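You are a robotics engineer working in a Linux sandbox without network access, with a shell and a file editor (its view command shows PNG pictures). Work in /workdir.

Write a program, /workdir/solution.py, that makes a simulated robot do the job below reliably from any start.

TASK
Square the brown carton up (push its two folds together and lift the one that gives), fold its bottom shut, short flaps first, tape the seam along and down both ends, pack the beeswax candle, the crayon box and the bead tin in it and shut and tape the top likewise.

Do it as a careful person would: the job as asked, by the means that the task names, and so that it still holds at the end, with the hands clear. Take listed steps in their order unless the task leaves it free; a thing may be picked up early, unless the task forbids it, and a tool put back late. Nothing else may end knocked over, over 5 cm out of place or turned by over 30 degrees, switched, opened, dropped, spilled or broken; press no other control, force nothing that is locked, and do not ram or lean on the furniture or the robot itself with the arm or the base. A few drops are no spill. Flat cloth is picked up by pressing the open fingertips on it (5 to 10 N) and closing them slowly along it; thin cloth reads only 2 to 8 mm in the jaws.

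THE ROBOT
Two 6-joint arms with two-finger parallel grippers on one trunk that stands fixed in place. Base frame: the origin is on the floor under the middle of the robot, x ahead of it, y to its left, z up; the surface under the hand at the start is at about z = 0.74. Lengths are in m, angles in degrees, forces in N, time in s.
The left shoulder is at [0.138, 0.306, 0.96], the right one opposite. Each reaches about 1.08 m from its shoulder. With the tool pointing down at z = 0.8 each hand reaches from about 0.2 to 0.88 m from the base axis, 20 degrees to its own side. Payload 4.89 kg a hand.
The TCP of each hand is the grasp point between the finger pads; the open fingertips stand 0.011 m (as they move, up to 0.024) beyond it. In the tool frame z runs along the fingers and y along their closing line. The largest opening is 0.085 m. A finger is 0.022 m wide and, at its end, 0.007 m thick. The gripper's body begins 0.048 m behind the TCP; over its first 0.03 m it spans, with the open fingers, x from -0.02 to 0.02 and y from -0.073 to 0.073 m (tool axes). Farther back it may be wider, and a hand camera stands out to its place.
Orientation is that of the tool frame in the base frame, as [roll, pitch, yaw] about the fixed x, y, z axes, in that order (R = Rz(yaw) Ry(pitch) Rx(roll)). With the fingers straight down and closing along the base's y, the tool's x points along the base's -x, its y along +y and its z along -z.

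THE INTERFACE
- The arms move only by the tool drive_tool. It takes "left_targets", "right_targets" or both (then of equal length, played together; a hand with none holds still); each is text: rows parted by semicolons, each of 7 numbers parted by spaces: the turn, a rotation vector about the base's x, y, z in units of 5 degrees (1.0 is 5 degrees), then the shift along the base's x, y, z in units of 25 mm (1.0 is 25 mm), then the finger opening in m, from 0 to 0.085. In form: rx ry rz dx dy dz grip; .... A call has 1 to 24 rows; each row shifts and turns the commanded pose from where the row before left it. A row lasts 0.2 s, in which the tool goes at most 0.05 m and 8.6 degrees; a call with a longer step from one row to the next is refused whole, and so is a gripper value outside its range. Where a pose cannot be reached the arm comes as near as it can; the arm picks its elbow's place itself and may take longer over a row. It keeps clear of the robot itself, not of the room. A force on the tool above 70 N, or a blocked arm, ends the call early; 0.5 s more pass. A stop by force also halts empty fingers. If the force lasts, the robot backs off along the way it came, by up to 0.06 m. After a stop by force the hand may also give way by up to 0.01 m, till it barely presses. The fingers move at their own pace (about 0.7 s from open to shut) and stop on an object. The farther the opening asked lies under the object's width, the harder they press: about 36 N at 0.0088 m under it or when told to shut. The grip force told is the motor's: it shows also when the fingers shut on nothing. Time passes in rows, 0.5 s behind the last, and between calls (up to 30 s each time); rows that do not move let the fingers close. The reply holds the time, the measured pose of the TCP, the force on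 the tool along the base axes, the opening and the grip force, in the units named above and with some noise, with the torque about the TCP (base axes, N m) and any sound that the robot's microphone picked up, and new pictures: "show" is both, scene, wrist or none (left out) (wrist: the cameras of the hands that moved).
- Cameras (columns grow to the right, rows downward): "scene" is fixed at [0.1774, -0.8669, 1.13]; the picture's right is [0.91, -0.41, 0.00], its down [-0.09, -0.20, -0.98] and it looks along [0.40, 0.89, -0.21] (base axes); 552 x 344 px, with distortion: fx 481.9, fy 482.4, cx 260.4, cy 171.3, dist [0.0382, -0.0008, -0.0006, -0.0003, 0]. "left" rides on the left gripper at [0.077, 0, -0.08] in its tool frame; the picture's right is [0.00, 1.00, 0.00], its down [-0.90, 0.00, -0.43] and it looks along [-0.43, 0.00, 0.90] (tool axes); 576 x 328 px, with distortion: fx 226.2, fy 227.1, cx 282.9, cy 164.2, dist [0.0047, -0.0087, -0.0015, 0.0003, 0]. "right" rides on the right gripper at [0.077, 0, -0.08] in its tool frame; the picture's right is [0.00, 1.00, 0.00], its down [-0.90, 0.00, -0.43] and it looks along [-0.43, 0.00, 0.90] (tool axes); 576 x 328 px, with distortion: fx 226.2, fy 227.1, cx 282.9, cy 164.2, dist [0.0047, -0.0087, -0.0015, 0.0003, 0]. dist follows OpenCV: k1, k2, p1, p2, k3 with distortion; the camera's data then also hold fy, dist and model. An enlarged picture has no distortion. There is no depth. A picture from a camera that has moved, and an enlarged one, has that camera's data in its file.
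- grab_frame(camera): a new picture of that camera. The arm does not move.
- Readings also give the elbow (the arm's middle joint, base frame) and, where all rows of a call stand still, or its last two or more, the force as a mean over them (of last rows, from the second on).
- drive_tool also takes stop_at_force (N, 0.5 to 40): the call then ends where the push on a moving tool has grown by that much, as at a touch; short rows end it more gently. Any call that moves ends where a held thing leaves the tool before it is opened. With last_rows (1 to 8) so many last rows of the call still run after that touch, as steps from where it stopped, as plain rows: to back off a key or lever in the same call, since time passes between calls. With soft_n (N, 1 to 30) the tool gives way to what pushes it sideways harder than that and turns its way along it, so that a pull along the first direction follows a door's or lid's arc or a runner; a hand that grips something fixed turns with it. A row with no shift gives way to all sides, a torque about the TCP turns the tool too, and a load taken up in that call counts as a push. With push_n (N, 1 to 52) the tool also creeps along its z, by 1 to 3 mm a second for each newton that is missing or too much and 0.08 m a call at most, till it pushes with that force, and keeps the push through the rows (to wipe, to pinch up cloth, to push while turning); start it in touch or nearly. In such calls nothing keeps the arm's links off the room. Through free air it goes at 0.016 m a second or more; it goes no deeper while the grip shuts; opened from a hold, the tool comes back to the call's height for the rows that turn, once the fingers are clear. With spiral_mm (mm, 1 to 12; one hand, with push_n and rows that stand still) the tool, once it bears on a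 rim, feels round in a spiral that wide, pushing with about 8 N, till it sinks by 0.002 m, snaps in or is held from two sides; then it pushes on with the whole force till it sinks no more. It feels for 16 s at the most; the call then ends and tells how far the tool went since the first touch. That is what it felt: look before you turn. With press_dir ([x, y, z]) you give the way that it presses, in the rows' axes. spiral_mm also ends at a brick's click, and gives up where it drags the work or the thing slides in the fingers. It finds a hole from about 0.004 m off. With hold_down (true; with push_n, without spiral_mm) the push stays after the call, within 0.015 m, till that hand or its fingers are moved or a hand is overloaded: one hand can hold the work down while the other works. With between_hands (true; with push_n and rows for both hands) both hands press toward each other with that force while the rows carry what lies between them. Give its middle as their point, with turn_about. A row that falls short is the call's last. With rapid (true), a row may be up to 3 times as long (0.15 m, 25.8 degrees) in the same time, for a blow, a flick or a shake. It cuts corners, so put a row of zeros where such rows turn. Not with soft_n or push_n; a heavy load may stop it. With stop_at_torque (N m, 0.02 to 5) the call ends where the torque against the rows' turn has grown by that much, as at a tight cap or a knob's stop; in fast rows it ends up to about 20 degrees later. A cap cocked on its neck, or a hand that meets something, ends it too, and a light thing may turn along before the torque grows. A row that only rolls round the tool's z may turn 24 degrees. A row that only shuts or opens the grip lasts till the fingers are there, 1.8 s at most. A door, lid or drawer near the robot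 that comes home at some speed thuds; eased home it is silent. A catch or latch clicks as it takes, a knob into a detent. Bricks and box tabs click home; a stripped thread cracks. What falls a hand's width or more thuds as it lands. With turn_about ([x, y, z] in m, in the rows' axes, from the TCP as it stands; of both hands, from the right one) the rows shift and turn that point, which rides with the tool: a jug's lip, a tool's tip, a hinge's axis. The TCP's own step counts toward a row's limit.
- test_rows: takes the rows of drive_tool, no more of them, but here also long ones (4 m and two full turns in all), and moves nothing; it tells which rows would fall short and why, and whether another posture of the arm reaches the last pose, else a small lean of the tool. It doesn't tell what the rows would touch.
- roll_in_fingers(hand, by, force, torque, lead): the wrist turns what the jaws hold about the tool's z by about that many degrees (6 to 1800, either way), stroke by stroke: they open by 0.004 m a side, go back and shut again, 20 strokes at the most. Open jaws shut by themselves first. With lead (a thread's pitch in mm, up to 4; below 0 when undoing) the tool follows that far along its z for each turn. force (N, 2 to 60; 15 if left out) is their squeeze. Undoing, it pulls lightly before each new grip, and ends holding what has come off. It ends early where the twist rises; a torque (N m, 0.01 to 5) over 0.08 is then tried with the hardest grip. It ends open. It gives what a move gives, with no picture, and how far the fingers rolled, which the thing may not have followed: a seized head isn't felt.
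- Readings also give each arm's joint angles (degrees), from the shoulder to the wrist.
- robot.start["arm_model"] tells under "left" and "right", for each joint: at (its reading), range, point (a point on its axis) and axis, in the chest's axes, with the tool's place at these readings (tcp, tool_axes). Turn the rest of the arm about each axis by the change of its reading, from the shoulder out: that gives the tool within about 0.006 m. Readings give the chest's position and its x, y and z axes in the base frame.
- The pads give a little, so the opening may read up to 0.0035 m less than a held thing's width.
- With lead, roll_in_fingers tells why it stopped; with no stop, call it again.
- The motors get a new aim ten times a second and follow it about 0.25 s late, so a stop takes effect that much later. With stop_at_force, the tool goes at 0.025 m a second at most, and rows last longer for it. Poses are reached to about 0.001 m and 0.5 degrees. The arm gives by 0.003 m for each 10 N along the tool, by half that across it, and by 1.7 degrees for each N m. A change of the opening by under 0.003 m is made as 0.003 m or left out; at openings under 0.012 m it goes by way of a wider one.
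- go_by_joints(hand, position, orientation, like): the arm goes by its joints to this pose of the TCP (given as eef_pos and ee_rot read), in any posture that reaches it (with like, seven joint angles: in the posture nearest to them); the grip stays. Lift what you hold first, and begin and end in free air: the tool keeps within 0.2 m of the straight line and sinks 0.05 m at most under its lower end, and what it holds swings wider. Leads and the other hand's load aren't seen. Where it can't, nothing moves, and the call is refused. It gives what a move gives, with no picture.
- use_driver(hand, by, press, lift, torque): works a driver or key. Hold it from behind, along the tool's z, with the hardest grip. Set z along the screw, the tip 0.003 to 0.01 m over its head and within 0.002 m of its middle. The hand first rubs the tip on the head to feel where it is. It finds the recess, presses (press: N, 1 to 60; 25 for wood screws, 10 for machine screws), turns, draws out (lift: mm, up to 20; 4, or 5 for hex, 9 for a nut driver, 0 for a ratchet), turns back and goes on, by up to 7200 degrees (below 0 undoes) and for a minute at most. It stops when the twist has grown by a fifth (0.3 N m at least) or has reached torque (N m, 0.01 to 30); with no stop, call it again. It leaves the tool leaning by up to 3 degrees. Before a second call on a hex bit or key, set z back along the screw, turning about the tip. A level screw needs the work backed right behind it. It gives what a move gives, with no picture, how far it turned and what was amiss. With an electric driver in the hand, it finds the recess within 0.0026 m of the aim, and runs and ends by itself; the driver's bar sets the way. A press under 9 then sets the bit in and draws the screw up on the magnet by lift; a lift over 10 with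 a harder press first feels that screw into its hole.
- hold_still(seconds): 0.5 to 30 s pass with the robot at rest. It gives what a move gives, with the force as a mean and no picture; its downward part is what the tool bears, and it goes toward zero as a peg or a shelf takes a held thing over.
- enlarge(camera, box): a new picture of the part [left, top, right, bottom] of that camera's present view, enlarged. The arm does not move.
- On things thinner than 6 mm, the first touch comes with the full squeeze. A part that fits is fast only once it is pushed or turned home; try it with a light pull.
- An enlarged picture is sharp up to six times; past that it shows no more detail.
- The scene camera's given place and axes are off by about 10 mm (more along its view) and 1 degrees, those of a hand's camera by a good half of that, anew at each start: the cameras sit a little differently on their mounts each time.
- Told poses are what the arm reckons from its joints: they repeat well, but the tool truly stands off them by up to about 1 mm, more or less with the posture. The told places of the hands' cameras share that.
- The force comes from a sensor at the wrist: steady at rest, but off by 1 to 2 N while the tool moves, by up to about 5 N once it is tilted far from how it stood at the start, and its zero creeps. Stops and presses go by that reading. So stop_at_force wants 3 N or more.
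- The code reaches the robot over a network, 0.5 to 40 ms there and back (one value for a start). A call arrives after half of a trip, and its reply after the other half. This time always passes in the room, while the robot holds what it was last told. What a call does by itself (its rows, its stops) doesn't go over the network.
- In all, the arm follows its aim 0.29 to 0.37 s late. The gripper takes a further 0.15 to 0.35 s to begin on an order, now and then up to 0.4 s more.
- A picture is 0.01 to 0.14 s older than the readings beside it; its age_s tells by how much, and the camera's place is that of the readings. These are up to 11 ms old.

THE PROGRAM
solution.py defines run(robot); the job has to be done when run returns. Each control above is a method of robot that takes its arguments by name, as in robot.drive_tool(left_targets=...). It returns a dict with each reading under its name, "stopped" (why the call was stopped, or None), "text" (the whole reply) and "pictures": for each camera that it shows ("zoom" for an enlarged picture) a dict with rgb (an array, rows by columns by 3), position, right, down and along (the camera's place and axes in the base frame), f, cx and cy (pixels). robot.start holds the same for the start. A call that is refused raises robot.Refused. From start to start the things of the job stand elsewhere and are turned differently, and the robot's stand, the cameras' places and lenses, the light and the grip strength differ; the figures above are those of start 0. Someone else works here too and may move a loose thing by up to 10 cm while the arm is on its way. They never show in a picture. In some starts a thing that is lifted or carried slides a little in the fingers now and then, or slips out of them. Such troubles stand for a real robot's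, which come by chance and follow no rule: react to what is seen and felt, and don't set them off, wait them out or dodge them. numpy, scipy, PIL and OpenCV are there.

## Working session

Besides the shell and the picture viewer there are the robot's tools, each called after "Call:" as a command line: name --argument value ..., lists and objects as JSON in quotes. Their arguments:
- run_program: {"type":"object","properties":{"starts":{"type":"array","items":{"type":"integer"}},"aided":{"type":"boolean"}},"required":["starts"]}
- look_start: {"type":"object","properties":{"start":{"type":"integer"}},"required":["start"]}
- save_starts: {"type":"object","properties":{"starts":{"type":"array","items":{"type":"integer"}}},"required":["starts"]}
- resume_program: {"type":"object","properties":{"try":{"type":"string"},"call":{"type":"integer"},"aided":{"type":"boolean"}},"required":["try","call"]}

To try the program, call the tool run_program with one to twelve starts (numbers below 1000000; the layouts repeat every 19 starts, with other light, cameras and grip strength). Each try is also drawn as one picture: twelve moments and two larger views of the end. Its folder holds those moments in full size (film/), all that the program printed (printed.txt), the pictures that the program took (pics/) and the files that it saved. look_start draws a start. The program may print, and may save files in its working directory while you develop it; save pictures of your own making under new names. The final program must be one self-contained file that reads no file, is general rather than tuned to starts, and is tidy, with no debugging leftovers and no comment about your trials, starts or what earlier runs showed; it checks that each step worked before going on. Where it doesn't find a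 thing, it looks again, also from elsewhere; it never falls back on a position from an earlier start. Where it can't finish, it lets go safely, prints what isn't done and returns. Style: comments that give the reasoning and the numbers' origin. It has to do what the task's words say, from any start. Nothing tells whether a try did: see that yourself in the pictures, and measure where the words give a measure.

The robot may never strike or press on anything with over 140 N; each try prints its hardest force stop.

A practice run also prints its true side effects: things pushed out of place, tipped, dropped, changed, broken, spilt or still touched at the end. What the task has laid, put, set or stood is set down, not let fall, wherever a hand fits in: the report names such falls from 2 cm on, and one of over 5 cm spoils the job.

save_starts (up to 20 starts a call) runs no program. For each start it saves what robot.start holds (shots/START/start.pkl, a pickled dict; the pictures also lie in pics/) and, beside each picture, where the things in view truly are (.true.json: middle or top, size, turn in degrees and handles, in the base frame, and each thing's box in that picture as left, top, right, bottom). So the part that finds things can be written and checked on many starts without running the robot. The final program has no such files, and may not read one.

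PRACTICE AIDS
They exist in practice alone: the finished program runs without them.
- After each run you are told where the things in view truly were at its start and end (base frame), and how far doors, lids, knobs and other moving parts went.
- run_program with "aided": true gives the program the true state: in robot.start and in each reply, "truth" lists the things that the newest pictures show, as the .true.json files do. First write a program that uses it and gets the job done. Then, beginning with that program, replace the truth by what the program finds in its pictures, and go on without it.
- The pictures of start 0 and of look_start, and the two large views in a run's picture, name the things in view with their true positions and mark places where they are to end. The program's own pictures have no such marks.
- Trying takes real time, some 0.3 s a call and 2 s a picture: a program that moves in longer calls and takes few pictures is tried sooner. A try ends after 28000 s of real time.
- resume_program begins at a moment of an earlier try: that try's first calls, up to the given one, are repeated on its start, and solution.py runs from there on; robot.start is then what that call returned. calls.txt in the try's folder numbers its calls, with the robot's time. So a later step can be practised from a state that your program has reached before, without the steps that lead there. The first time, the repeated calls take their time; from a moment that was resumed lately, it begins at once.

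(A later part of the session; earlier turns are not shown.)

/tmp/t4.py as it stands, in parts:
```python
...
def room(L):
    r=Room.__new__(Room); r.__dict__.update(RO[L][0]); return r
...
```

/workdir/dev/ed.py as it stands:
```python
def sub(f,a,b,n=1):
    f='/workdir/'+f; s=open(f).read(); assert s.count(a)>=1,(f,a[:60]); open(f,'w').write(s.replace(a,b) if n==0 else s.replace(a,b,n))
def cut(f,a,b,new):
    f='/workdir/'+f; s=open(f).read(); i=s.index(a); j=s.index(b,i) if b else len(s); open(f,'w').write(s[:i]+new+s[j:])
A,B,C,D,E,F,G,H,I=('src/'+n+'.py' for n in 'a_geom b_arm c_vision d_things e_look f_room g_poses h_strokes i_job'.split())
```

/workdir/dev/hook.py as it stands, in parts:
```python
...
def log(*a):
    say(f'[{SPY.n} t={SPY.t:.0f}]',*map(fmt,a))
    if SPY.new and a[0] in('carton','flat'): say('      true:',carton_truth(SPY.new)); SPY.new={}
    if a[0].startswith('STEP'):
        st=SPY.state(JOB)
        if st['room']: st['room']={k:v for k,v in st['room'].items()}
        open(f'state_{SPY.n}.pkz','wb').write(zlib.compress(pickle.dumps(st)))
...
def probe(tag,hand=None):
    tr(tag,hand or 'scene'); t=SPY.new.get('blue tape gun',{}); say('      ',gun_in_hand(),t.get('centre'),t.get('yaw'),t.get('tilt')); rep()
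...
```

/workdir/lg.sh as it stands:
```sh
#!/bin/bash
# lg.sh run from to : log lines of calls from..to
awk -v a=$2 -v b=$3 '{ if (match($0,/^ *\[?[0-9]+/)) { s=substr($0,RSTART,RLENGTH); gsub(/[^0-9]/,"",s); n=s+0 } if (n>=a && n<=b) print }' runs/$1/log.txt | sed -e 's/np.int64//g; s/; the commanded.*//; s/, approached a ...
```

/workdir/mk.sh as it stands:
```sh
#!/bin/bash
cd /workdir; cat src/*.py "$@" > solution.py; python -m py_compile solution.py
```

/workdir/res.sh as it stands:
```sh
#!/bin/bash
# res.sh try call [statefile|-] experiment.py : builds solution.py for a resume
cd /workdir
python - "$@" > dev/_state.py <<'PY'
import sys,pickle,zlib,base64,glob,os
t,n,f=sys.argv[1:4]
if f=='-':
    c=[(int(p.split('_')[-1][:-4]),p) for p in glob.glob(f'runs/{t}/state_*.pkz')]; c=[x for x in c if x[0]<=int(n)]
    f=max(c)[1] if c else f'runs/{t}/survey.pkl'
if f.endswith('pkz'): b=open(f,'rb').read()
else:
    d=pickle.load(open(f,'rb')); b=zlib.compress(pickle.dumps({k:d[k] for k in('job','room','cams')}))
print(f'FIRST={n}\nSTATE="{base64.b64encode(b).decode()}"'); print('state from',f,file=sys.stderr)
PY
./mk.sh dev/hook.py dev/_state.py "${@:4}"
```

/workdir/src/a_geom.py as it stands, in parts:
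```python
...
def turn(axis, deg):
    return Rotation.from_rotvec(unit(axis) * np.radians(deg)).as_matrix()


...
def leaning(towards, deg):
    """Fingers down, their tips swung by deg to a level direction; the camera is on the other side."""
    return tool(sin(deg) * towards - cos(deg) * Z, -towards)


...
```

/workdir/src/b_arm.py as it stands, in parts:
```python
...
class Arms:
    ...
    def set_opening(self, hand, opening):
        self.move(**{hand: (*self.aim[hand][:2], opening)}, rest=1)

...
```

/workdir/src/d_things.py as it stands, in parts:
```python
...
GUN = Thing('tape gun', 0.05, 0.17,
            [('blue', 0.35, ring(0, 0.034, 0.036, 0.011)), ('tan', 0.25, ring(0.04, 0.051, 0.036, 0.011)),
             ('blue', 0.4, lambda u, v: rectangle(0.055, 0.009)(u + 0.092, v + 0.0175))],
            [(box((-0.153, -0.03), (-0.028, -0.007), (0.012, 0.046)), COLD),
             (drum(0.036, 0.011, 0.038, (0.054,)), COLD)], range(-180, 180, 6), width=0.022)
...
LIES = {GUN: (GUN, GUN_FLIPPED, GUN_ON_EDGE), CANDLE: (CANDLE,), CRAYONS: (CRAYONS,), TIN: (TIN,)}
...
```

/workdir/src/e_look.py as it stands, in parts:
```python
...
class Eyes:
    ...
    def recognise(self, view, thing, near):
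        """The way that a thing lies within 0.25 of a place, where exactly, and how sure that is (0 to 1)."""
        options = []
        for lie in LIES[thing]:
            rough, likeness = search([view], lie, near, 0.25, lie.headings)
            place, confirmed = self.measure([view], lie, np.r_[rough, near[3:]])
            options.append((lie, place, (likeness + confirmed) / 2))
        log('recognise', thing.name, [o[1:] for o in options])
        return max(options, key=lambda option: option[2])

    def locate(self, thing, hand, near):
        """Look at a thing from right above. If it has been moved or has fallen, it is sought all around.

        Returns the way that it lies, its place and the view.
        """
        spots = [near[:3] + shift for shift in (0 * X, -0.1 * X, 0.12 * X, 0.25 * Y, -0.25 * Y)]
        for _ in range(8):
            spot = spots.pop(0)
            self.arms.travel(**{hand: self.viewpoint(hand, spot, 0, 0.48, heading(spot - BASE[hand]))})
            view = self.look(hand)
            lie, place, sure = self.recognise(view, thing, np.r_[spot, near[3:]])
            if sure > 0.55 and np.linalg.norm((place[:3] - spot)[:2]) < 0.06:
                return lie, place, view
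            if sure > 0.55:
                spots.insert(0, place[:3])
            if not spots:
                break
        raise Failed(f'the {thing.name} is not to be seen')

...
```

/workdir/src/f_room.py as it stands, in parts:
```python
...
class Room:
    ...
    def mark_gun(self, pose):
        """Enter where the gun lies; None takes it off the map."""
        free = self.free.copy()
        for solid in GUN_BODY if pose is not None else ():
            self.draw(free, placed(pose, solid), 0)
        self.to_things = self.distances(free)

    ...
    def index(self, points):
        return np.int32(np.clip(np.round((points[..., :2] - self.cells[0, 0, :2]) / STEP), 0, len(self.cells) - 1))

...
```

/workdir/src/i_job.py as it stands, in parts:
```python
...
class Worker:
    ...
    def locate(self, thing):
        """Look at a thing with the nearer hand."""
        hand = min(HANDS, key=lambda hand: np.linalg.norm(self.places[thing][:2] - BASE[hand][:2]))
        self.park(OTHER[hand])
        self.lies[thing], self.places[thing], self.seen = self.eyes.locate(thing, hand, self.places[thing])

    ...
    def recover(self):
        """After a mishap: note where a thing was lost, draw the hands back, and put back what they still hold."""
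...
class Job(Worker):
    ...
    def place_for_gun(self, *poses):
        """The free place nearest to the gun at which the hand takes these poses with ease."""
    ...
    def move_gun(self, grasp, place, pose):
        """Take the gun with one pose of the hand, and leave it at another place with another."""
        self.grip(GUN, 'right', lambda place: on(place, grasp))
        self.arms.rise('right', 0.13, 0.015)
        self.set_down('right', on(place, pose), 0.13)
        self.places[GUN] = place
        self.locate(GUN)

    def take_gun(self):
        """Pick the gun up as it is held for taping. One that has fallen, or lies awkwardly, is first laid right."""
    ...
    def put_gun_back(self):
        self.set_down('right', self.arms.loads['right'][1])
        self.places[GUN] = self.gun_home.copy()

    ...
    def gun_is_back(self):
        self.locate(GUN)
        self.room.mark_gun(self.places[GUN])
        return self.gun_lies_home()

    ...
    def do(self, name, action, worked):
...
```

View /workdir/m.png

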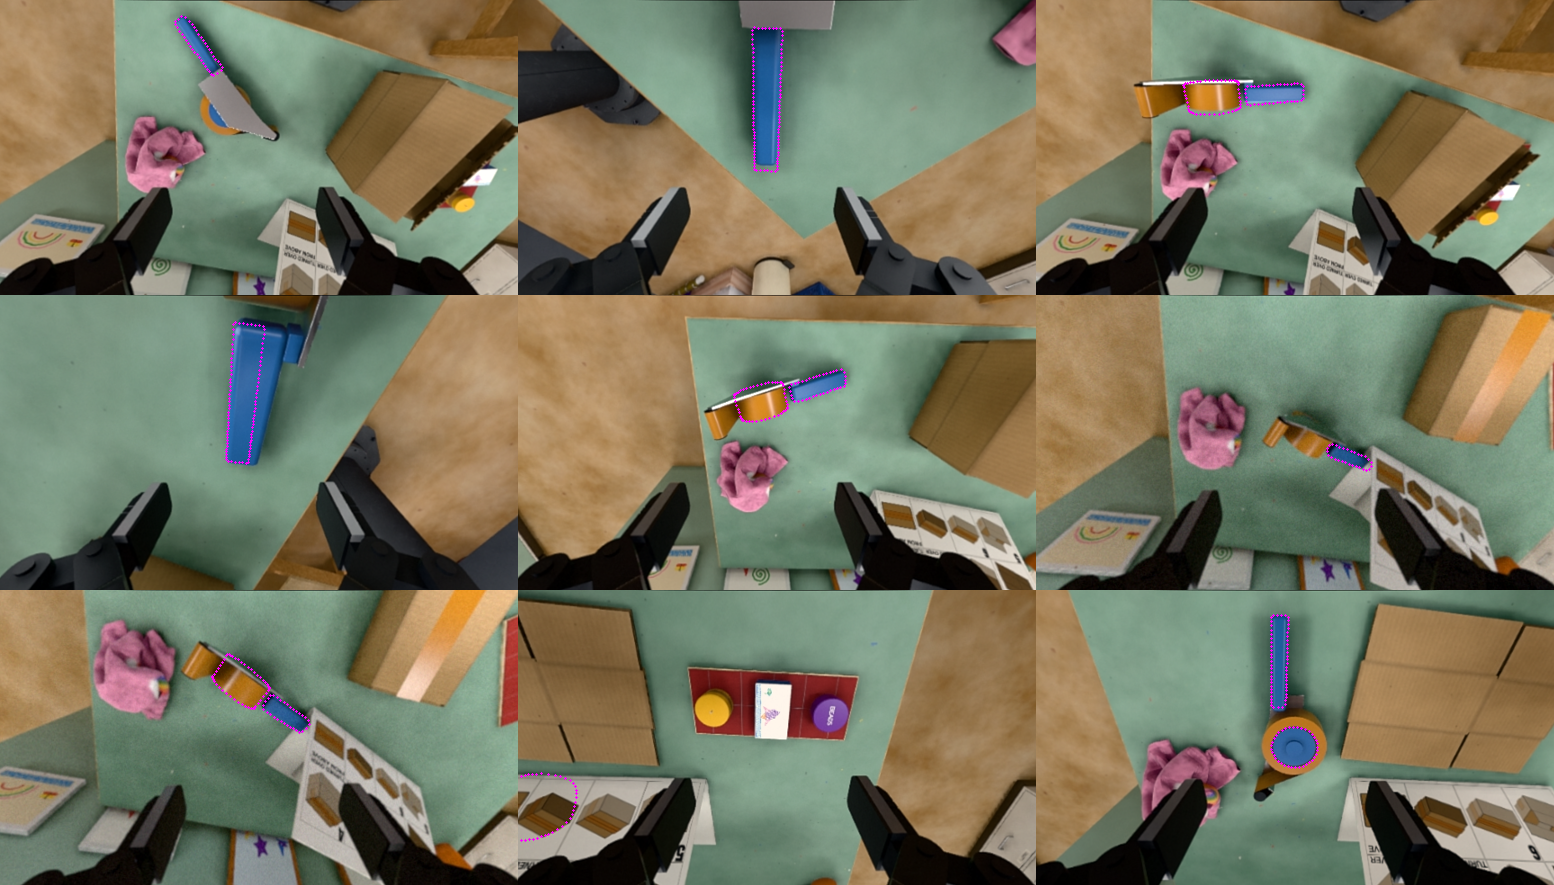

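```bash
cd /workdir && python - <<'E'
import sys; sys.path.insert(0,'dev')
from ed import *
sub(E,'(likeness + confirmed) / 2','0.7 * likeness + 0.3 * confirmed')
sub(E,'sure > 0.55','sure > 0.62',0)
E
ls runs/039_start21/ runs/041_start21; ./lg.sh 039_start21 60 80 140; cat > dev/e30.py <<'E'
def main(job):
    job.arms.loads={}; job.state='bottom folded'
    job.arms.set_opening('right',0.06)
    job.recover()
    job.do('gun',lambda:(job.take_gun(),probe('held'),job.put_gun_back()),lambda:job.gun_home is not None and job.gun_is_back())
    log('DONE')
E
./res.sh 039_start21 76 - dev/e30.py
```

```text
runs/039_start21/:
calls.txt
film
film.png
log.txt
pics
printed.txt
solution.py
state_14.pkz
state_40.pkz
state_51.pkz
state_65.pkz
survey.pkl

runs/041_start21:
calls.txt
film
film.png
log.txt
pics
printed.txt
solution.py
state_82.pkz
survey.pkl
[65 t=125] folded [[1.2, -0.5, 8.7], [1.8, 2.8, 7.6]]
[65 t=125] STEP tape bottom
[68 t=127] carton bottom folded [0.594, 0.0486, -9.9774, 1.9407, 49.6072, 45.576, 87.0021, 87.0264] [0.89, 0.89] [0.0003, 0.0002, 0.1962, 0.
      true: backB=44 backT=1 backW=92 frontB=49 frontT=2 leftB=89 leftT=0 leftW=88 rightB=88 rightT=0 rightW=88 c=[0.61, 0.123, 0.866] yaw=1
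[71 t=131] measure tape gun [0.6527, -0.2524, -0.4912] [-0.0013, 0.0009, -0.176] 0.8571
[74 t=137] gripped tape gun 0.0221
    76 heard: thud
    76 stopped in row 9 (right hand): the held thing left the tool
[79 t=145] measure tape gun [0.6354, -0.2549, -3.8632] [-0.0174, -0.0025, -3.3719] 0.0457state from runs/039_start21/state_65.pkz
```

Call:
resume_program --try "039_start21" --call 76 --aided true

```text
start 21: the program ran to its end; ended at 183 s after 27 calls; force stops 0; side effects: none; picture: runs/045_start21/film.png
truly, at the start (base frame, m): brown carton middle [0.644, 0.095, 0.742], turned -68.0 degrees; beeswax candle middle [0.725, 0.379, 0.765], turned 108.0 degrees; brown carton inside top [0.603, 0.078, 0.818], turned -68.0 degrees; crayon box middle [0.641, 0.352, 0.763], turned 108.0 degrees; bead tin middle [0.557, 0.324, 0.763], turned 108.0 degrees; red project board middle [0.641, 0.352, 0.744], turned 108.0 degrees; brown carton back bottom flap middle [0.619, -0.078, 0.751], turned to 0.0 degrees (shut 90.0, open 0.0); brown carton right bottom flap middle [0.636, -0.109, 0.744], turned to -0.0 degrees (shut 90.0, open 0.0); brown carton front bottom flap middle [0.562, 0.061, 0.742], turned to 0.0 degrees (shut 90.0, open 0.0); brown carton back wall middle [0.701, -0.044, 0.751], turned to 178.0 degrees (shut 90.0, open 0.0); brown carton left bottom flap middle [0.552, 0.095, 0.748], turned to 0.0 degrees (shut 90.0, open 0.0); blue tape gun middle [0.654, -0.254, 0.769], turned 0.0 degrees; brown carton left wall middle [0.631, 0.127, 0.748], turned to 2.0 degrees (shut 90.0, open 0.0); brown carton back top flap middle [0.784, -0.01, 0.751], turned to 0.0 degrees (shut 90.0, open 0.0); brown carton left top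 flap middle [0.71, 0.16, 0.748], turned to 0.0 degrees (shut 90.0, open 0.0); brown carton front top flap middle [0.727, 0.129, 0.742], turned to 0.0 degrees (shut 90.0, open 0.0)
truly, at the end (base frame, m): brown carton middle [0.61, 0.123, 0.866], turned 170.0 degrees; beeswax candle middle [0.725, 0.379, 0.765], turned 108.0 degrees; brown carton inside top [0.597, 0.047, 0.911], turned 170.0 degrees; crayon box middle [0.641, 0.352, 0.763], turned 108.0 degrees; bead tin middle [0.557, 0.324, 0.763], turned 108.0 degrees; brown carton back bottom flap middle [0.583, -0.002, 0.945], turned to 43.9 degrees (shut 90.0, open 0.0); brown carton back wall middle [0.578, -0.028, 0.866], turned to 92.3 degrees (shut 90.0, open 0.0); blue tape gun middle [0.624, -0.252, 0.769], turned -40.0 degrees; brown carton left bottom flap middle [0.667, 0.036, 0.914], turned to 88.6 degrees (shut 90.0, open 0.0); brown carton right bottom flap middle [0.521, 0.059, 0.914], turned to 88.4 degrees (shut 90.0, open 0.0); brown carton front bottom flap middle [0.605, 0.094, 0.942], turned to 49.3 degrees (shut 90.0, open 0.0); brown carton left wall middle [0.704, 0.029, 0.866], turned to 87.7 degrees (shut 90.0, open 0.0); brown carton back top flap middle [0.579, -0.027, 0.778], turned to 0.9 degrees (shut 90.0, open 0.0); red project board middle [0.641, 0.352, 0.744], turned 108.0 degrees; brown carton right wall middle [0.484, 0.066, 0.866], turned to 87.7 degrees (shut 90.0, open 0.0)
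truly, parts that move: brown carton back bottom flap turns from 90 (shut) to 0 (open) degrees: 0 at the start, 0 to 43.9 on the way, 43.9 at the end; brown carton right bottom flap turns from 90 (shut) to 0 (open) degrees: -0 at the start, -0 to 88.4 on the way, 88.4 at the end; brown carton front bottom flap turns from 90 (shut) to 0 (open) degrees: 0 at the start, 0 to 49.3 on the way, 49.3 at the end; brown carton back wall turns from 90 (shut) to 0 (open) degrees: 178 at the start, 92.3 to 178 on the way, 92.3 at the end; brown carton left bottom flap turns from 90 (shut) to 0 (open) degrees: 0 at the start, 0 to 88.6 on the way, 88.6 at the end; brown carton left wall turns from 90 (shut) to 0 (open) degrees: 2 at the start, 2 to 87.7 on the way, 87.7 at the end; brown carton back top flap turns from 90 (shut) to 0 (open) degrees: 0 at the start, 0 to 0.9 on the way, 0.9 at the end; brown carton left top flap turns from 90 (shut) to 0 (open) degrees: 0 at the start, 0 to 0 on the way, 0 at the end
```

```bash
cd /workdir && ./lg.sh 045_start21 0 999 220
```

```text
    77 heard: thud
[84 t=152] measure tape gun [0.6213, -0.2501, -40.1937] [0.0023, 0.0032, 1.8063] 0.9738
[84 t=152] measure tape gun [0.6004, -0.2765, -39.2527] [-0.0236, -0.0282, -21.2527] 0.9474
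[84 t=152] measure tape gun [0.6085, -0.2541, -40.7097] [0.0094, 0.0092, 1.2903] 0.3981
[84 t=152] recognise tape gun [[[0.6213, -0.2501, -40.1937], 0.9541], [[0.6004, -0.2765, -39.2527], 0.7181], [[0.6085, -0.2541, -40.7097], 0.3888]]
[87 t=158] measure tape gun [0.6215, -0.2475, -39.6221] [0.0002, 0.0027, 0.5717] 0.8913
[87 t=158] measure tape gun [0.6221, -0.2483, -39.7513] [0.0008, 0.0019, 0.4425] 0.9259
[90 t=163] gripped tape gun 0.0221
   [94] held true: backB=44 backT=1 backW=92 frontB=49 frontT=2 leftB=89 leftT=0 rightB=88 rightT=0 rightW=88 c=[0.61, 0.123, 0.866] yaw=170.0 tilt=90
       gun c=[3.1 0.5 2.7] handle=[-90.7 -17.    0.7] roller_z=5.8 [0.624, -0.251, 1.043] -40.0 1
[94 t=168]  |l p=0.5129,0.5447,1.1104 e=-0.2,-0.1,0.4 a=0.2 F=-0.1,-0.3,0.3 w=85.1 |r p=0.5703,-0.2293,1.0403 e=-0.0,0.7,0.3 a=0.1 F=0.3,1.6,-4.3 w=22.1
    97 stopped in row 10 (right hand): the force on the tool changed by as much as was asked
[98 t=175] lowered True [-0.0001, 0.0004, -0.0015]
[103 t=183] measure tape gun [0.6232, -0.2523, -41.0039] [0.0019, 0.0028, 0.9961] 0.9868
[103 t=183] measure tape gun [0.6265, -0.2955, -38.9641] [0.0002, -0.0453, -20.9641] 0.8679
[103 t=183] measure tape gun [0.4758, -0.1647, 143.0705] [0.0145, -0.0145, -0.9295] 0.2383
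[103 t=183] recognise tape gun [[[0.6232, -0.2523, -41.0039], 0.9664], [[0.6265, -0.2955, -38.9641], 0.7001], [[0.4758, -0.1647, 143.0705], 0.4713]]
[103 t=183] DONE
```

View /workdir/runs/045_start21/film.png

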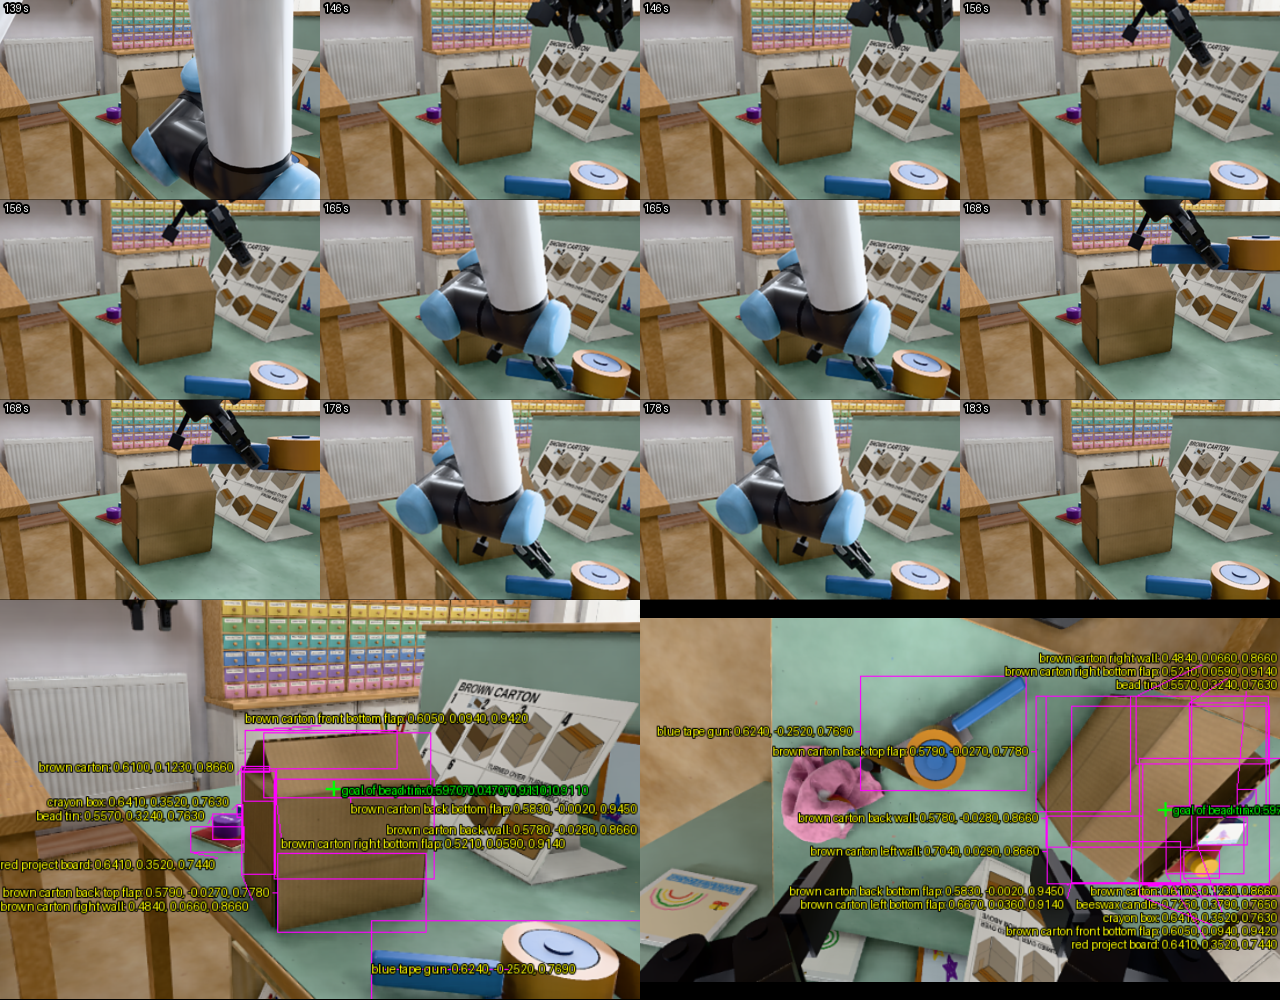

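```bash
cd /workdir && cat > dev/e30.py <<'E'
def main(job):
    job.arms.loads={}; job.state='bottom folded'; job.gun_home=np.array([0.654,-0.254,0.0])
    job.recover()
    job.do('gun',lambda:(job.take_gun(),probe('held'),job.put_gun_back()),lambda:job.gun_home is not None and job.gun_is_back())
    log('DONE')
E
./res.sh 041_start21 82 - dev/e30.py
```

```text
state from runs/041_start21/state_82.pkz
```

Call:
resume_program --try "041_start21" --call 82 --aided true

```text
start 21: the program ran to its end; ended at 214 s after 44 calls; force stops 0; side effects: none; picture: runs/046_start21/film.png
truly, at the start (base frame, m): brown carton middle [0.644, 0.095, 0.742], turned -68.0 degrees; beeswax candle middle [0.725, 0.379, 0.765], turned 108.0 degrees; brown carton inside top [0.603, 0.078, 0.818], turned -68.0 degrees; crayon box middle [0.641, 0.352, 0.763], turned 108.0 degrees; bead tin middle [0.557, 0.324, 0.763], turned 108.0 degrees; red project board middle [0.641, 0.352, 0.744], turned 108.0 degrees; brown carton back bottom flap middle [0.619, -0.078, 0.751], turned to 0.0 degrees (shut 90.0, open 0.0); brown carton right bottom flap middle [0.636, -0.109, 0.744], turned to -0.0 degrees (shut 90.0, open 0.0); brown carton front bottom flap middle [0.562, 0.061, 0.742], turned to 0.0 degrees (shut 90.0, open 0.0); brown carton back wall middle [0.701, -0.044, 0.751], turned to 178.0 degrees (shut 90.0, open 0.0); brown carton left bottom flap middle [0.552, 0.095, 0.748], turned to 0.0 degrees (shut 90.0, open 0.0); blue tape gun middle [0.654, -0.254, 0.769], turned 0.0 degrees; brown carton left wall middle [0.631, 0.127, 0.748], turned to 2.0 degrees (shut 90.0, open 0.0); brown carton back top flap middle [0.784, -0.01, 0.751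], turned to 0.0 degrees (shut 90.0, open 0.0); brown carton left top flap middle [0.71, 0.16, 0.748], turned to 0.0 degrees (shut 90.0, open 0.0); brown carton front top flap middle [0.727, 0.129, 0.742], turned to 0.0 degrees (shut 90.0, open 0.0)
truly, at the end (base frame, m): brown carton middle [0.61, 0.123, 0.866], turned 170.0 degrees; beeswax candle middle [0.725, 0.379, 0.765], turned 108.0 degrees; brown carton inside top [0.597, 0.047, 0.911], turned 170.0 degrees; crayon box middle [0.641, 0.352, 0.763], turned 108.0 degrees; bead tin middle [0.557, 0.324, 0.763], turned 108.0 degrees; brown carton back bottom flap middle [0.583, -0.002, 0.945], turned to 43.9 degrees (shut 90.0, open 0.0); brown carton back wall middle [0.578, -0.028, 0.866], turned to 92.3 degrees (shut 90.0, open 0.0); brown carton left bottom flap middle [0.667, 0.036, 0.914], turned to 88.6 degrees (shut 90.0, open 0.0); blue tape gun middle [0.656, -0.253, 0.769], turned 0.0 degrees; brown carton left wall middle [0.704, 0.029, 0.866], turned to 87.7 degrees (shut 90.0, open 0.0); brown carton right bottom flap middle [0.521, 0.059, 0.914], turned to 88.4 degrees (shut 90.0, open 0.0); brown carton front bottom flap middle [0.605, 0.094, 0.942], turned to 49.3 degrees (shut 90.0, open 0.0); red project board middle [0.641, 0.352, 0.744], turned 108.0 degrees; brown carton back top flap middle [0.579, -0.027, 0.778], turned to 0.9 degrees (shut 90.0, open 0.0)
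truly, parts that move: brown carton back bottom flap turns from 90 (shut) to 0 (open) degrees: 0 at the start, 0 to 43.9 on the way, 43.9 at the end; brown carton right bottom flap turns from 90 (shut) to 0 (open) degrees: -0 at the start, -0 to 88.4 on the way, 88.4 at the end; brown carton front bottom flap turns from 90 (shut) to 0 (open) degrees: 0 at the start, 0 to 49.3 on the way, 49.3 at the end; brown carton back wall turns from 90 (shut) to 0 (open) degrees: 178 at the start, 92.3 to 178 on the way, 92.3 at the end; brown carton left bottom flap turns from 90 (shut) to 0 (open) degrees: 0 at the start, 0 to 88.6 on the way, 88.6 at the end; brown carton left wall turns from 90 (shut) to 0 (open) degrees: 2 at the start, 2 to 87.7 on the way, 87.7 at the end; brown carton back top flap turns from 90 (shut) to 0 (open) degrees: 0 at the start, 0 to 0.9 on the way, 0.9 at the end; brown carton left top flap turns from 90 (shut) to 0 (open) degrees: 0 at the start, 0 to 0 on the way, 0 at the end
```

```bash
cd /workdir && ./lg.sh 046_start21 0 999 200 | grep -v 'measure'
```

```text
[89 t=155] recognise tape gun [[[0.5235, -0.357, 15.3126], 0.8415], [[0.5566, -0.3825, 17.3271], 0.7403], [[0.412, -0.1882, 85.7939], 0.3853]]
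[91 t=158] recognise tape gun [[[0.5232, -0.357, 15.508], 0.9092], [[0.4484, -0.4058, -130.8166], 0.5792], [[0.4234, -0.3622, -165.4916], 0.4663]]
[91 t=158] place for gun [0.5382, -0.357, 35.508] 0.8255
[97 t=169] gripped tape gun 0.0221
    101 stopped in row 10 (right hand): the force on the tool changed by as much as was asked
[102 t=178] lowered True [-0.001, -0.0001, -0.0013]
[107 t=184] recognise tape gun [[[0.5395, -0.3553, 35.3542], 0.9551], [[0.5601, -0.3813, 37.2733], 0.7497], [[0.4173, -0.4662, -147.9092], 0.6245]]
[113 t=195] gripped tape gun 0.0221
   [117] held true: backB=44 backT=1 backW=92 frontB=49 leftB=89 leftT=0 rightB=88 rightT=0 rightW=88 c=[0.61, 0.123, 0.866] yaw=170.0 tilt=90
       gun c=[2.6 0.2 1.1] handle=[-91.4 -17.1   2.1] roller_z=-0.4 [0.656, -0.253, 1.04] 0.0 2
[117 t=200]  |l p=0.5130,0.5442,1.1099 e=-0.2,0.0,0.0 a=0.1 F=0.6,0.7,0.3 w=85.1 |r p=0.6013,-0.2705,1.0400 e=-0.7,1.0,0.0 a=1.4 F=-0.5,0.1,-4.6 w=22.1
    120 stopped in row 11 (right hand): the force on the tool changed by as much as was asked
[121 t=207] lowered True [-0.0006, 0.0013, -0.0009]
[126 t=214] recognise tape gun [[[0.6556, -0.2529, -0.6658], 0.9914], [[0.6574, -0.2877, -0.0375], 0.7063], [[0.4879, -0.2619, -180.6665], 0.4342]]
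[126 t=214] DONE
```

```bash
cd /workdir && cat > dev/e30.py <<'E'
def main(job):
    job.arms.loads={}; job.state='bottom folded'; job.gun_home=np.array([0.654,-0.254,0.0]); job.room.mark_gun(None)
    job.places[GUN]=job.gun_home.copy(); job.locate(GUN)
    R=leaning(X,0)
    job.move_gun((np.array([-0.07,-0.0175,0.029]),R,0.0),job.gun_home,(np.array([-0.07,0,0.052]),turn(Y,-8)@turn(X,-75)@R,0.0))
    log('LIE',LIES[GUN].index(job.lies[GUN])); probe('edge','right')
    job.move_gun((np.array([-0.07,0,0.04]),R,0.0),job.gun_home,(np.array([-0.07,0,0.056]),turn(X,-65)@R,0.0))
    log('LIE',LIES[GUN].index(job.lies[GUN])); probe('flipped','right')
    log('STEP flipped')
    job.do('gun',lambda:(job.take_gun(),probe('held'),job.put_gun_back()),lambda:job.gun_home is not None and job.gun_is_back())
    log('DONE')
E
./res.sh 046_start21 126 runs/041_start21/state_82.pkz dev/e30.py
```

```text
state from runs/041_start21/state_82.pkz
```

Call:
resume_program --try "046_start21" --call 126 --aided true

```text
start 21: the program ran to its end; ended at 233 s after 11 calls; force stops 0; side effects: parcel gun is still touched; parcel back bottom is still touched; picture: runs/047_start21/film.png
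truly, at the start (base frame, m): brown carton middle [0.644, 0.095, 0.742], turned -68.0 degrees; beeswax candle middle [0.725, 0.379, 0.765], turned 108.0 degrees; brown carton inside top [0.603, 0.078, 0.818], turned -68.0 degrees; crayon box middle [0.641, 0.352, 0.763], turned 108.0 degrees; bead tin middle [0.557, 0.324, 0.763], turned 108.0 degrees; red project board middle [0.641, 0.352, 0.744], turned 108.0 degrees; brown carton back bottom flap middle [0.619, -0.078, 0.751], turned to 0.0 degrees (shut 90.0, open 0.0); brown carton right bottom flap middle [0.636, -0.109, 0.744], turned to -0.0 degrees (shut 90.0, open 0.0); brown carton front bottom flap middle [0.562, 0.061, 0.742], turned to 0.0 degrees (shut 90.0, open 0.0); brown carton back wall middle [0.701, -0.044, 0.751], turned to 178.0 degrees (shut 90.0, open 0.0); brown carton left bottom flap middle [0.552, 0.095, 0.748], turned to 0.0 degrees (shut 90.0, open 0.0); blue tape gun middle [0.654, -0.254, 0.769], turned 0.0 degrees; brown carton left wall middle [0.631, 0.127, 0.748], turned to 2.0 degrees (shut 90.0, open 0.0); brown carton back top flap middle [0.784, -0.01, 0.751], turned to 0.0 degrees (shut 90.0, open 0.0); brown carton left top flap middle [0.71, 0.16, 0.748], turned to 0.0 degrees (shut 90.0, open 0.0); brown carton front top flap middle [0.727, 0.129, 0.742], turned to 0.0 degrees (shut 90.0, open 0.0)
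truly, at the end (base frame, m): brown carton middle [0.61, 0.124, 0.866], turned 170.0 degrees; beeswax candle middle [0.725, 0.379, 0.765], turned 108.0 degrees; crayon box middle [0.641, 0.352, 0.763], turned 108.0 degrees; bead tin middle [0.557, 0.324, 0.763], turned 108.0 degrees; blue tape gun middle [0.658, -0.252, 0.871], turned -3.0 degrees; brown carton back wall middle [0.578, -0.026, 0.866], turned to 92.4 degrees (shut 90.0, open 0.0); brown carton back top flap middle [0.578, -0.026, 0.778], turned to -0.2 degrees (shut 90.0, open 0.0); brown carton back bottom flap middle [0.584, 0.009, 0.931], turned to 69.4 degrees (shut 90.0, open 0.0); pink t-shirt middle [0.811, -0.457, 0.772], its own corners (two of the hem, then the upper outer ends) [[0.709, -0.484, 0.742], [0.798, -0.499, 0.741], [0.884, -0.529, 0.743], [0.773, -0.364, 0.741]], the middle of its top edge [0.907, -0.423, 0.749], 23% lying open; brown carton left top flap middle [0.704, 0.03, 0.782], turned to 0.0 degrees (shut 90.0, open 0.0); brown carton right bottom flap middle [0.521, 0.06, 0.914], turned to 89.1 degrees (shut 90.0, open 0.0); brown carton right wall middle [0.484, 0.068, 0.866], turned to 87.6 degrees (shut 90.0, open 0.0); brown carton right top flap middle [0.484, 0.068, 0.782], turned to 0.0 degrees (shut 90.0, open 0.0); brown carton front bottom flap middle [0.605, 0.096, 0.942], turned to 49.2 degrees (shut 90.0, open 0.0); brown carton front top flap middle [0.61, 0.123, 0.778], turned to 2.6 degrees (shut 90.0, open 0.0); red project board middle [0.641, 0.352, 0.744], turned 108.0 degrees
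truly, parts that move: brown carton back bottom flap turns from 90 (shut) to 0 (open) degrees: 0 at the start, 0 to 70.8 on the way, 69.4 at the end; brown carton right bottom flap turns from 90 (shut) to 0 (open) degrees: -0 at the start, -0 to 89.2 on the way, 89.1 at the end; brown carton front bottom flap turns from 90 (shut) to 0 (open) degrees: 0 at the start, 0 to 49.3 on the way, 49.2 at the end; brown carton back wall turns from 90 (shut) to 0 (open) degrees: 178 at the start, 92.3 to 178 on the way, 92.4 at the end; brown carton left bottom flap turns from 90 (shut) to 0 (open) degrees: 0 at the start, 0 to 88.6 on the way, 88.6 at the end; brown carton left wall turns from 90 (shut) to 0 (open) degrees: 2 at the start, 2 to 87.7 on the way, 87.6 at the end; brown carton back top flap turns from 90 (shut) to 0 (open) degrees: 0 at the start, -0.2 to 0.9 on the way, -0.2 at the end; brown carton left top flap turns from 90 (shut) to 0 (open) degrees: 0 at the start, 0 to 0 on the way, 0 at the end
olution.py", line 224, in move
    raise Failed(stopped)
<run_path>.Failed: stopped in row 11 (right hand): the arm was blocked (hand on something outside); the commanded pose is now the measured one
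```

```bash
cd /workdir && ./lg.sh 047_start21 0 999 200 | grep -v 'true:'
```

```text
[128 t=215] measure tape gun [0.6553, -0.253, -0.6895] [0.0013, 0.001, -0.6895] 0.9873
[128 t=215] measure tape gun [0.6571, -0.2879, -0.1465] [0.0031, -0.0389, -18.1465] 0.9487
[128 t=215] measure tape gun [0.4891, -0.262, -180.6917] [0.0151, 0.007, -0.6917] 0.3783
[128 t=215] recognise tape gun [[[0.6553, -0.253, -0.6895], 0.9914], [[0.6571, -0.2879, -0.1465], 0.7093], [[0.4891, -0.262, -180.6917], 0.4528]]
[131 t=221] measure tape gun [0.6548, -0.2516, -0.381] [-0.0005, 0.0014, 0.3085] 0.8692
[131 t=221] measure tape gun [0.6549, -0.252, -0.5533] [-0.0004, 0.001, 0.1362] 0.9139
[134 t=227] gripped tape gun 0.0215
    136 stopped in row 11 (right hand): the arm was blocked (hand on something outside)
Traceback (most recent call last):
  File "solution.py", line 1764, in run
  File "solution.py", line 1788, in main
  File "solution.py", line 1439, in move_gun
  File "solution.py", line 1220, in set_down
  File "solution.py", line 262, in travel
  File "solution.py", line 224, in move
<run_path>.Failed: stopped in row 11 (right hand): the arm was blocked (hand on something outside)
```

```bash
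cd /workdir && cat > dev/e30.py <<'E'
def main(job):
    job.arms.loads={}; job.state='bottom folded'; job.gun_home=np.array([0.654,-0.254,0.0]); job.room.mark_gun(None)
    job.places[GUN]=job.gun_home.copy(); job.locate(GUN)
    R=leaning(X,0)
    e=(np.array([-0.07,0,0.052]),turn(Y,-8)@turn(X,-75)@R,0.0)
    job.move_gun((np.array([-0.07,-0.0175,0.029]),R,0.0),job.place_for_gun(e),e)
    log('LIE',LIES[GUN].index(job.lies[GUN])); probe('edge','right'); log('STEP edge')
    e=(np.array([-0.07,0,0.056]),turn(X,-65)@R,0.0)
    job.move_gun((np.array([-0.07,0,0.04]),R,0.0),job.place_for_gun(e),e)
    log('LIE',LIES[GUN].index(job.lies[GUN])); probe('flipped','right')
    log('STEP flipped')
    job.do('gun',lambda:(job.take_gun(),probe('held'),job.put_gun_back()),lambda:job.gun_home is not None and job.gun_is_back())
    log('DONE')
E
./res.sh 046_start21 126 runs/041_start21/state_82.pkz dev/e30.py
```

```text
state from runs/041_start21/state_82.pkz
```

Call:
resume_program --try "046_start21" --call 126 --aided true

```text
start 21: the program ran to its end; ended at 336 s after 77 calls; force stops 0; side effects: none; picture: runs/048_start21/film.png
truly, at the start (base frame, m): brown carton middle [0.644, 0.095, 0.742], turned -68.0 degrees; beeswax candle middle [0.725, 0.379, 0.765], turned 108.0 degrees; brown carton inside top [0.603, 0.078, 0.818], turned -68.0 degrees; crayon box middle [0.641, 0.352, 0.763], turned 108.0 degrees; bead tin middle [0.557, 0.324, 0.763], turned 108.0 degrees; red project board middle [0.641, 0.352, 0.744], turned 108.0 degrees; brown carton back bottom flap middle [0.619, -0.078, 0.751], turned to 0.0 degrees (shut 90.0, open 0.0); brown carton right bottom flap middle [0.636, -0.109, 0.744], turned to -0.0 degrees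 (shut 90.0, open 0.0); brown carton front bottom flap middle [0.562, 0.061, 0.742], turned to 0.0 degrees (shut 90.0, open 0.0); brown carton back wall middle [0.701, -0.044, 0.751], turned to 178.0 degrees (shut 90.0, open 0.0); brown carton left bottom flap middle [0.552, 0.095, 0.748], turned to 0.0 degrees (shut 90.0, open 0.0); blue tape gun middle [0.654, -0.254, 0.769], turned 0.0 degrees; brown carton left wall middle [0.631, 0.127, 0.748], turned to 2.0 degrees (shut 90.0, open 0.0); brown carton back top flap middle [0.784, -0.01, 0.751], turned to 0.0 degrees (shut 90.0, open 0.0); brown carton left top flap middle [0.71, 0.16, 0.748], turned to 0.0 degrees (shut 90.0, open 0.0); brown carton front top flap middle [0.727, 0.129, 0.742], turned to 0.0 degrees (shut 90.0, open 0.0)
truly, at the end (base frame, m): brown carton middle [0.612, 0.131, 0.866], turned 166.0 degrees; beeswax candle middle [0.725, 0.379, 0.765], turned 108.0 degrees; brown carton inside top [0.594, 0.057, 0.911], turned 166.0 degrees; crayon box middle [0.641, 0.352, 0.763], turned 108.0 degrees; bead tin middle [0.557, 0.324, 0.763], turned 108.0 degrees; brown carton back bottom flap middle [0.576, 0.009, 0.945], turned to 43.8 degrees (shut 90.0, open 0.0); brown carton back wall middle [0.57, -0.017, 0.866], turned to 92.3 degrees (shut 90.0, open 0.0); blue tape gun middle [0.657, -0.254, 0.769], turned 0.0 degrees; brown carton left bottom flap middle [0.663, 0.041, 0.914], turned to 88.6 degrees (shut 90.0, open 0.0); brown carton left wall middle [0.7, 0.03, 0.866], turned to 87.7 degrees (shut 90.0, open 0.0); brown carton front bottom flap middle [0.605, 0.103, 0.942], turned to 49.1 degrees (shut 90.0, open 0.0); brown carton right bottom flap middle [0.519, 0.074, 0.914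], turned to 88.4 degrees (shut 90.0, open 0.0); red project board middle [0.641, 0.352, 0.744], turned 108.0 degrees; brown carton back top flap middle [0.57, -0.016, 0.778], turned to 0.9 degrees (shut 90.0, open 0.0)
truly, parts that move: brown carton back bottom flap turns from 90 (shut) to 0 (open) degrees: 0 at the start, 0 to 43.9 on the way, 43.8 at the end; brown carton right bottom flap turns from 90 (shut) to 0 (open) degrees: -0 at the start, -0 to 88.4 on the way, 88.4 at the end; brown carton front bottom flap turns from 90 (shut) to 0 (open) degrees: 0 at the start, 0 to 49.3 on the way, 49.1 at the end; brown carton back wall turns from 90 (shut) to 0 (open) degrees: 178 at the start, 92.3 to 178 on the way, 92.3 at the end; brown carton left bottom flap turns from 90 (shut) to 0 (open) degrees: 0 at the start, 0 to 88.6 on the way, 88.6 at the end; brown carton left wall turns from 90 (shut) to 0 (open) degrees: 2 at the start, 2 to 87.7 on the way, 87.7 at the end; brown carton back top flap turns from 90 (shut) to 0 (open) degrees: 0 at the start, 0 to 0.9 on the way, 0.9 at the end; brown carton left top flap turns from 90 (shut) to 0 (open) degrees: 0 at the start, 0 to 0 on the way, 0 at the end
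```

```bash
cd /workdir && ./lg.sh 048_start21 0 999 200 | grep -v 'true:'
```

```text
[128 t=215] measure tape gun [0.6555, -0.2528, -0.6865] [0.0015, 0.0012, -0.6865] 0.9873
[128 t=215] measure tape gun [0.6571, -0.2877, -0.1236] [0.0031, -0.0387, -18.1236] 0.9487
[128 t=215] measure tape gun [0.4885, -0.2618, -180.7105] [0.0145, 0.0072, -0.7105] 0.3539
[128 t=215] recognise tape gun [[[0.6555, -0.2528, -0.6865], 0.9886], [[0.6571, -0.2877, -0.1236], 0.7059], [[0.4885, -0.2618, -180.7105], 0.4477]]
[128 t=215] place for gun [0.6705, -0.2528, 29.3135] 0.7851
[131 t=220] measure tape gun [0.6548, -0.2519, -0.4473] [-0.0006, 0.0009, 0.2392] 0.8615
[131 t=220] measure tape gun [0.6549, -0.2522, -0.5749] [-0.0005, 0.0006, 0.1116] 0.9052
[134 t=226] gripped tape gun 0.0221
    138 stopped in row 6 (right hand): the force on the tool changed by as much as was asked
[139 t=235] lowered True [0.0003, -0.0002, 0.0197]
    143 heard: thud
[144 t=242] measure tape gun [0.4989, -0.4239, -111.8769] [0.0035, 0.0039, 2.1231] 0.503
[144 t=242] measure tape gun [0.5682, -0.2425, 70.5057] [0.0127, -0.0047, -7.4943] 0.5053
[144 t=242] measure tape gun [0.555, -0.2701, 55.9689] [-0.0055, -0.0124, -4.0311] 0.8016
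[144 t=242] recognise tape gun [[[0.4989, -0.4239, -111.8769], 0.3082], [[0.5682, -0.2425, 70.5057], 0.5988], [[0.555, -0.2701, 55.9689], 0.7837]]
[146 t=245] measure tape gun [0.4363, -0.4438, -134.044] [0.0213, -0.0287, 15.956] 0.3571
[146 t=245] measure tape gun [0.5799, -0.2612, 58.2984] [0.0249, -0.011, -13.7016] 0.4865
[146 t=245] measure tape gun [0.5559, -0.2697, 55.0753] [-0.0041, -0.0096, 1.0753] 0.7942
[146 t=245] recognise tape gun [[[0.4363, -0.4438, -134.044], 0.2596], [[0.5799, -0.2612, 58.2984], 0.7054], [[0.5559, -0.2697, 55.0753], 0.9373]]
[146 t=245] LIE 2
       gun c=[ 193.7  -16.7 -250.7] handle=[ 149.3  -75.1 -311.1] roller_z=-160.2 [0.558, -0.268, 0.789] 56.0 90
[147 t=245]  |l p=0.5133,0.5440,1.1099 e=0.1,-0.2,-0.1 a=0.0 F=0.2,0.4,0.3 w=85.1 |r p=0.5360,-0.2761,1.1393 e=0.2,-0.2,-0.7 a=0.4 F=-0.1,2.0,-0.5 w=85.1
[147 t=245] STEP edge
[147 t=245] place for gun [0.5559, -0.2697, 55.0753] 1.4381
[150 t=250] measure tape gun [0.5549, -0.2706, 55.8362] [-0.001, -0.0009, 0.7609] 0.9232
[150 t=250] measure tape gun [0.5551, -0.2703, 55.7647] [-0.0008, -0.0006, 0.6894] 0.9009
[153 t=257] gripped tape gun 0.034
    157 stopped in row 9 (right hand): the force on the tool changed by as much as was asked
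[158 t=266] lowered True [0.0003, 0.0004, 0.0051]
[163 t=273] measure tape gun [0.434, -0.4131, -127.7441] [0.0231, -0.0034, 10.2559] 0.6444
[163 t=273] measure tape gun [0.5458, -0.2683, 53.2854] [-0.0001, -0.0036, -0.7146] 1.0
[163 t=273] measure tape gun [0.3892, -0.2875, 71.5542] [0.0033, -0.0178, 5.5542] 0.1592
[163 t=273] recognise tape gun [[[0.434, -0.4131, -127.7441], 0.4002], [[0.5458, -0.2683, 53.2854], 0.9967], [[0.3892, -0.2875, 71.5542], 0.3973]]
[163 t=273] LIE 1
       gun c=[ 199.   -18.1 -276.1] handle=[ 137.8  -57.9 -337. ] roller_z=-184.9 [0.544, -0.271, 0.767] 53.0 176
[164 t=273]  |l p=0.5131,0.5442,1.1100 e=-0.3,0.1,0.0 a=0.0 F=0.8,0.5,0.3 w=85.1 |r p=0.5367,-0.2754,1.1401 e=-0.1,0.1,0.1 a=0.9 F=0.0,0.6,-0.2 w=85.1
[164 t=273] STEP flipped
[166 t=276] measure tape gun [0.4094, -0.4406, -129.054] [-0.0014, -0.0322, 8.946] 0.549
[166 t=276] measure tape gun [0.5453, -0.268, 53.5723] [0.0045, 0.0003, -0.4277] 1.0
[166 t=276] measure tape gun [0.3868, -0.3106, 70.5966] [0.001, -0.0122, 4.5966] 0.1304
[166 t=276] recognise tape gun [[[0.4094, -0.4406, -129.054], 0.3605], [[0.5453, -0.268, 53.5723], 0.9799], [[0.3868, -0.3106, 70.5966], 0.3887]]
[166 t=276] place for gun [0.5453, -0.268, 53.5723] 1.9999
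[169 t=281] measure tape gun [0.545, -0.2697, 53.0091] [-0.0003, -0.0017, -0.5631] 0.9163
[169 t=281] measure tape gun [0.5451, -0.2695, 53.0183] [-0.0001, -0.0015, -0.5539] 0.9514
[172 t=287] gripped tape gun 0.0221
    176 stopped in row 9 (right hand): the force on the tool changed by as much as was asked
[177 t=296] lowered True [-0.0003, -0.0008, 0.0057]
[182 t=304] measure tape gun [0.6117, -0.299, 5.1995] [-0.0036, -0.0011, -0.8005] 1.0
[182 t=304] measure tape gun [0.4212, -0.3164, -174.6226] [-0.014, -0.0034, -0.6226] 0.9429
[182 t=304] measure tape gun [0.4282, -0.3225, -177.4488] [-0.0121, 0.0004, 2.5512] 0.3733
[182 t=304] recognise tape gun [[[0.6117, -0.299, 5.1995], 0.9759], [[0.4212, -0.3164, -174.6226], 0.8944], [[0.4282, -0.3225, -177.4488], 0.6576]]
[184 t=306] measure tape gun [0.6115, -0.2988, 5.2683] [-0.0002, 0.0002, -0.7317] 1.0
[184 t=306] measure tape gun [0.435, -0.315, -174.2359] [-0.0068, -0.0009, -0.2359] 0.9211
[184 t=306] measure tape gun [0.4121, -0.1778, 86.053] [0.0004, -0.0137, 8.053] 0.2397
[184 t=306] recognise tape gun [[[0.6115, -0.2988, 5.2683], 0.9949], [[0.435, -0.315, -174.2359], 0.6971], [[0.4121, -0.1778, 86.053], 0.3994]]
[187 t=311] measure tape gun [0.6107, -0.2978, 5.2072] [-0.0008, 0.0011, -0.0612] 0.8913
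[187 t=311] measure tape gun [0.6109, -0.2979, 5.1289] [-0.0006, 0.0009, -0.1394] 0.9259
[190 t=317] gripped tape gun 0.0221
       gun c=[3.  0.3 0.8] handle=[-89.9 -17.2   2.3] roller_z=-1.5 [0.657, -0.253, 1.041] 0.0 2
[194 t=322]  |l p=0.5131,0.5442,1.1101 e=-0.2,0.1,0.1 a=0.1 F=0.4,0.1,0.3 w=85.1 |r p=0.6019,-0.2705,1.0404 e=-0.1,1.0,0.4 a=0.7 F=-1.2,1.0,-5.0 w=22.1
    197 stopped in row 11 (right hand): the force on the tool changed by as much as was asked
[198 t=329] lowered True [0.0, 0.0006, -0.001]
[203 t=336] measure tape gun [0.6569, -0.253, -0.6009] [-0.0021, 0.001, -0.6009] 0.9872
[203 t=336] measure tape gun [0.6587, -0.2879, -0.0043] [-0.0003, -0.0389, -18.0043] 0.9487
[203 t=336] measure tape gun [0.481, -0.2817, -172.8358] [0.012, -0.0127, 7.1642] 0.254
[203 t=336] recognise tape gun [[[0.6569, -0.253, -0.6009], 0.9932], [[0.6587, -0.2879, -0.0043], 0.7103], [[0.481, -0.2817, -172.8358], 0.4023]]
[203 t=336] DONE
```

```bash
cd /workdir && ./mk.sh dev/hook.py
```

```text
(no output)
```

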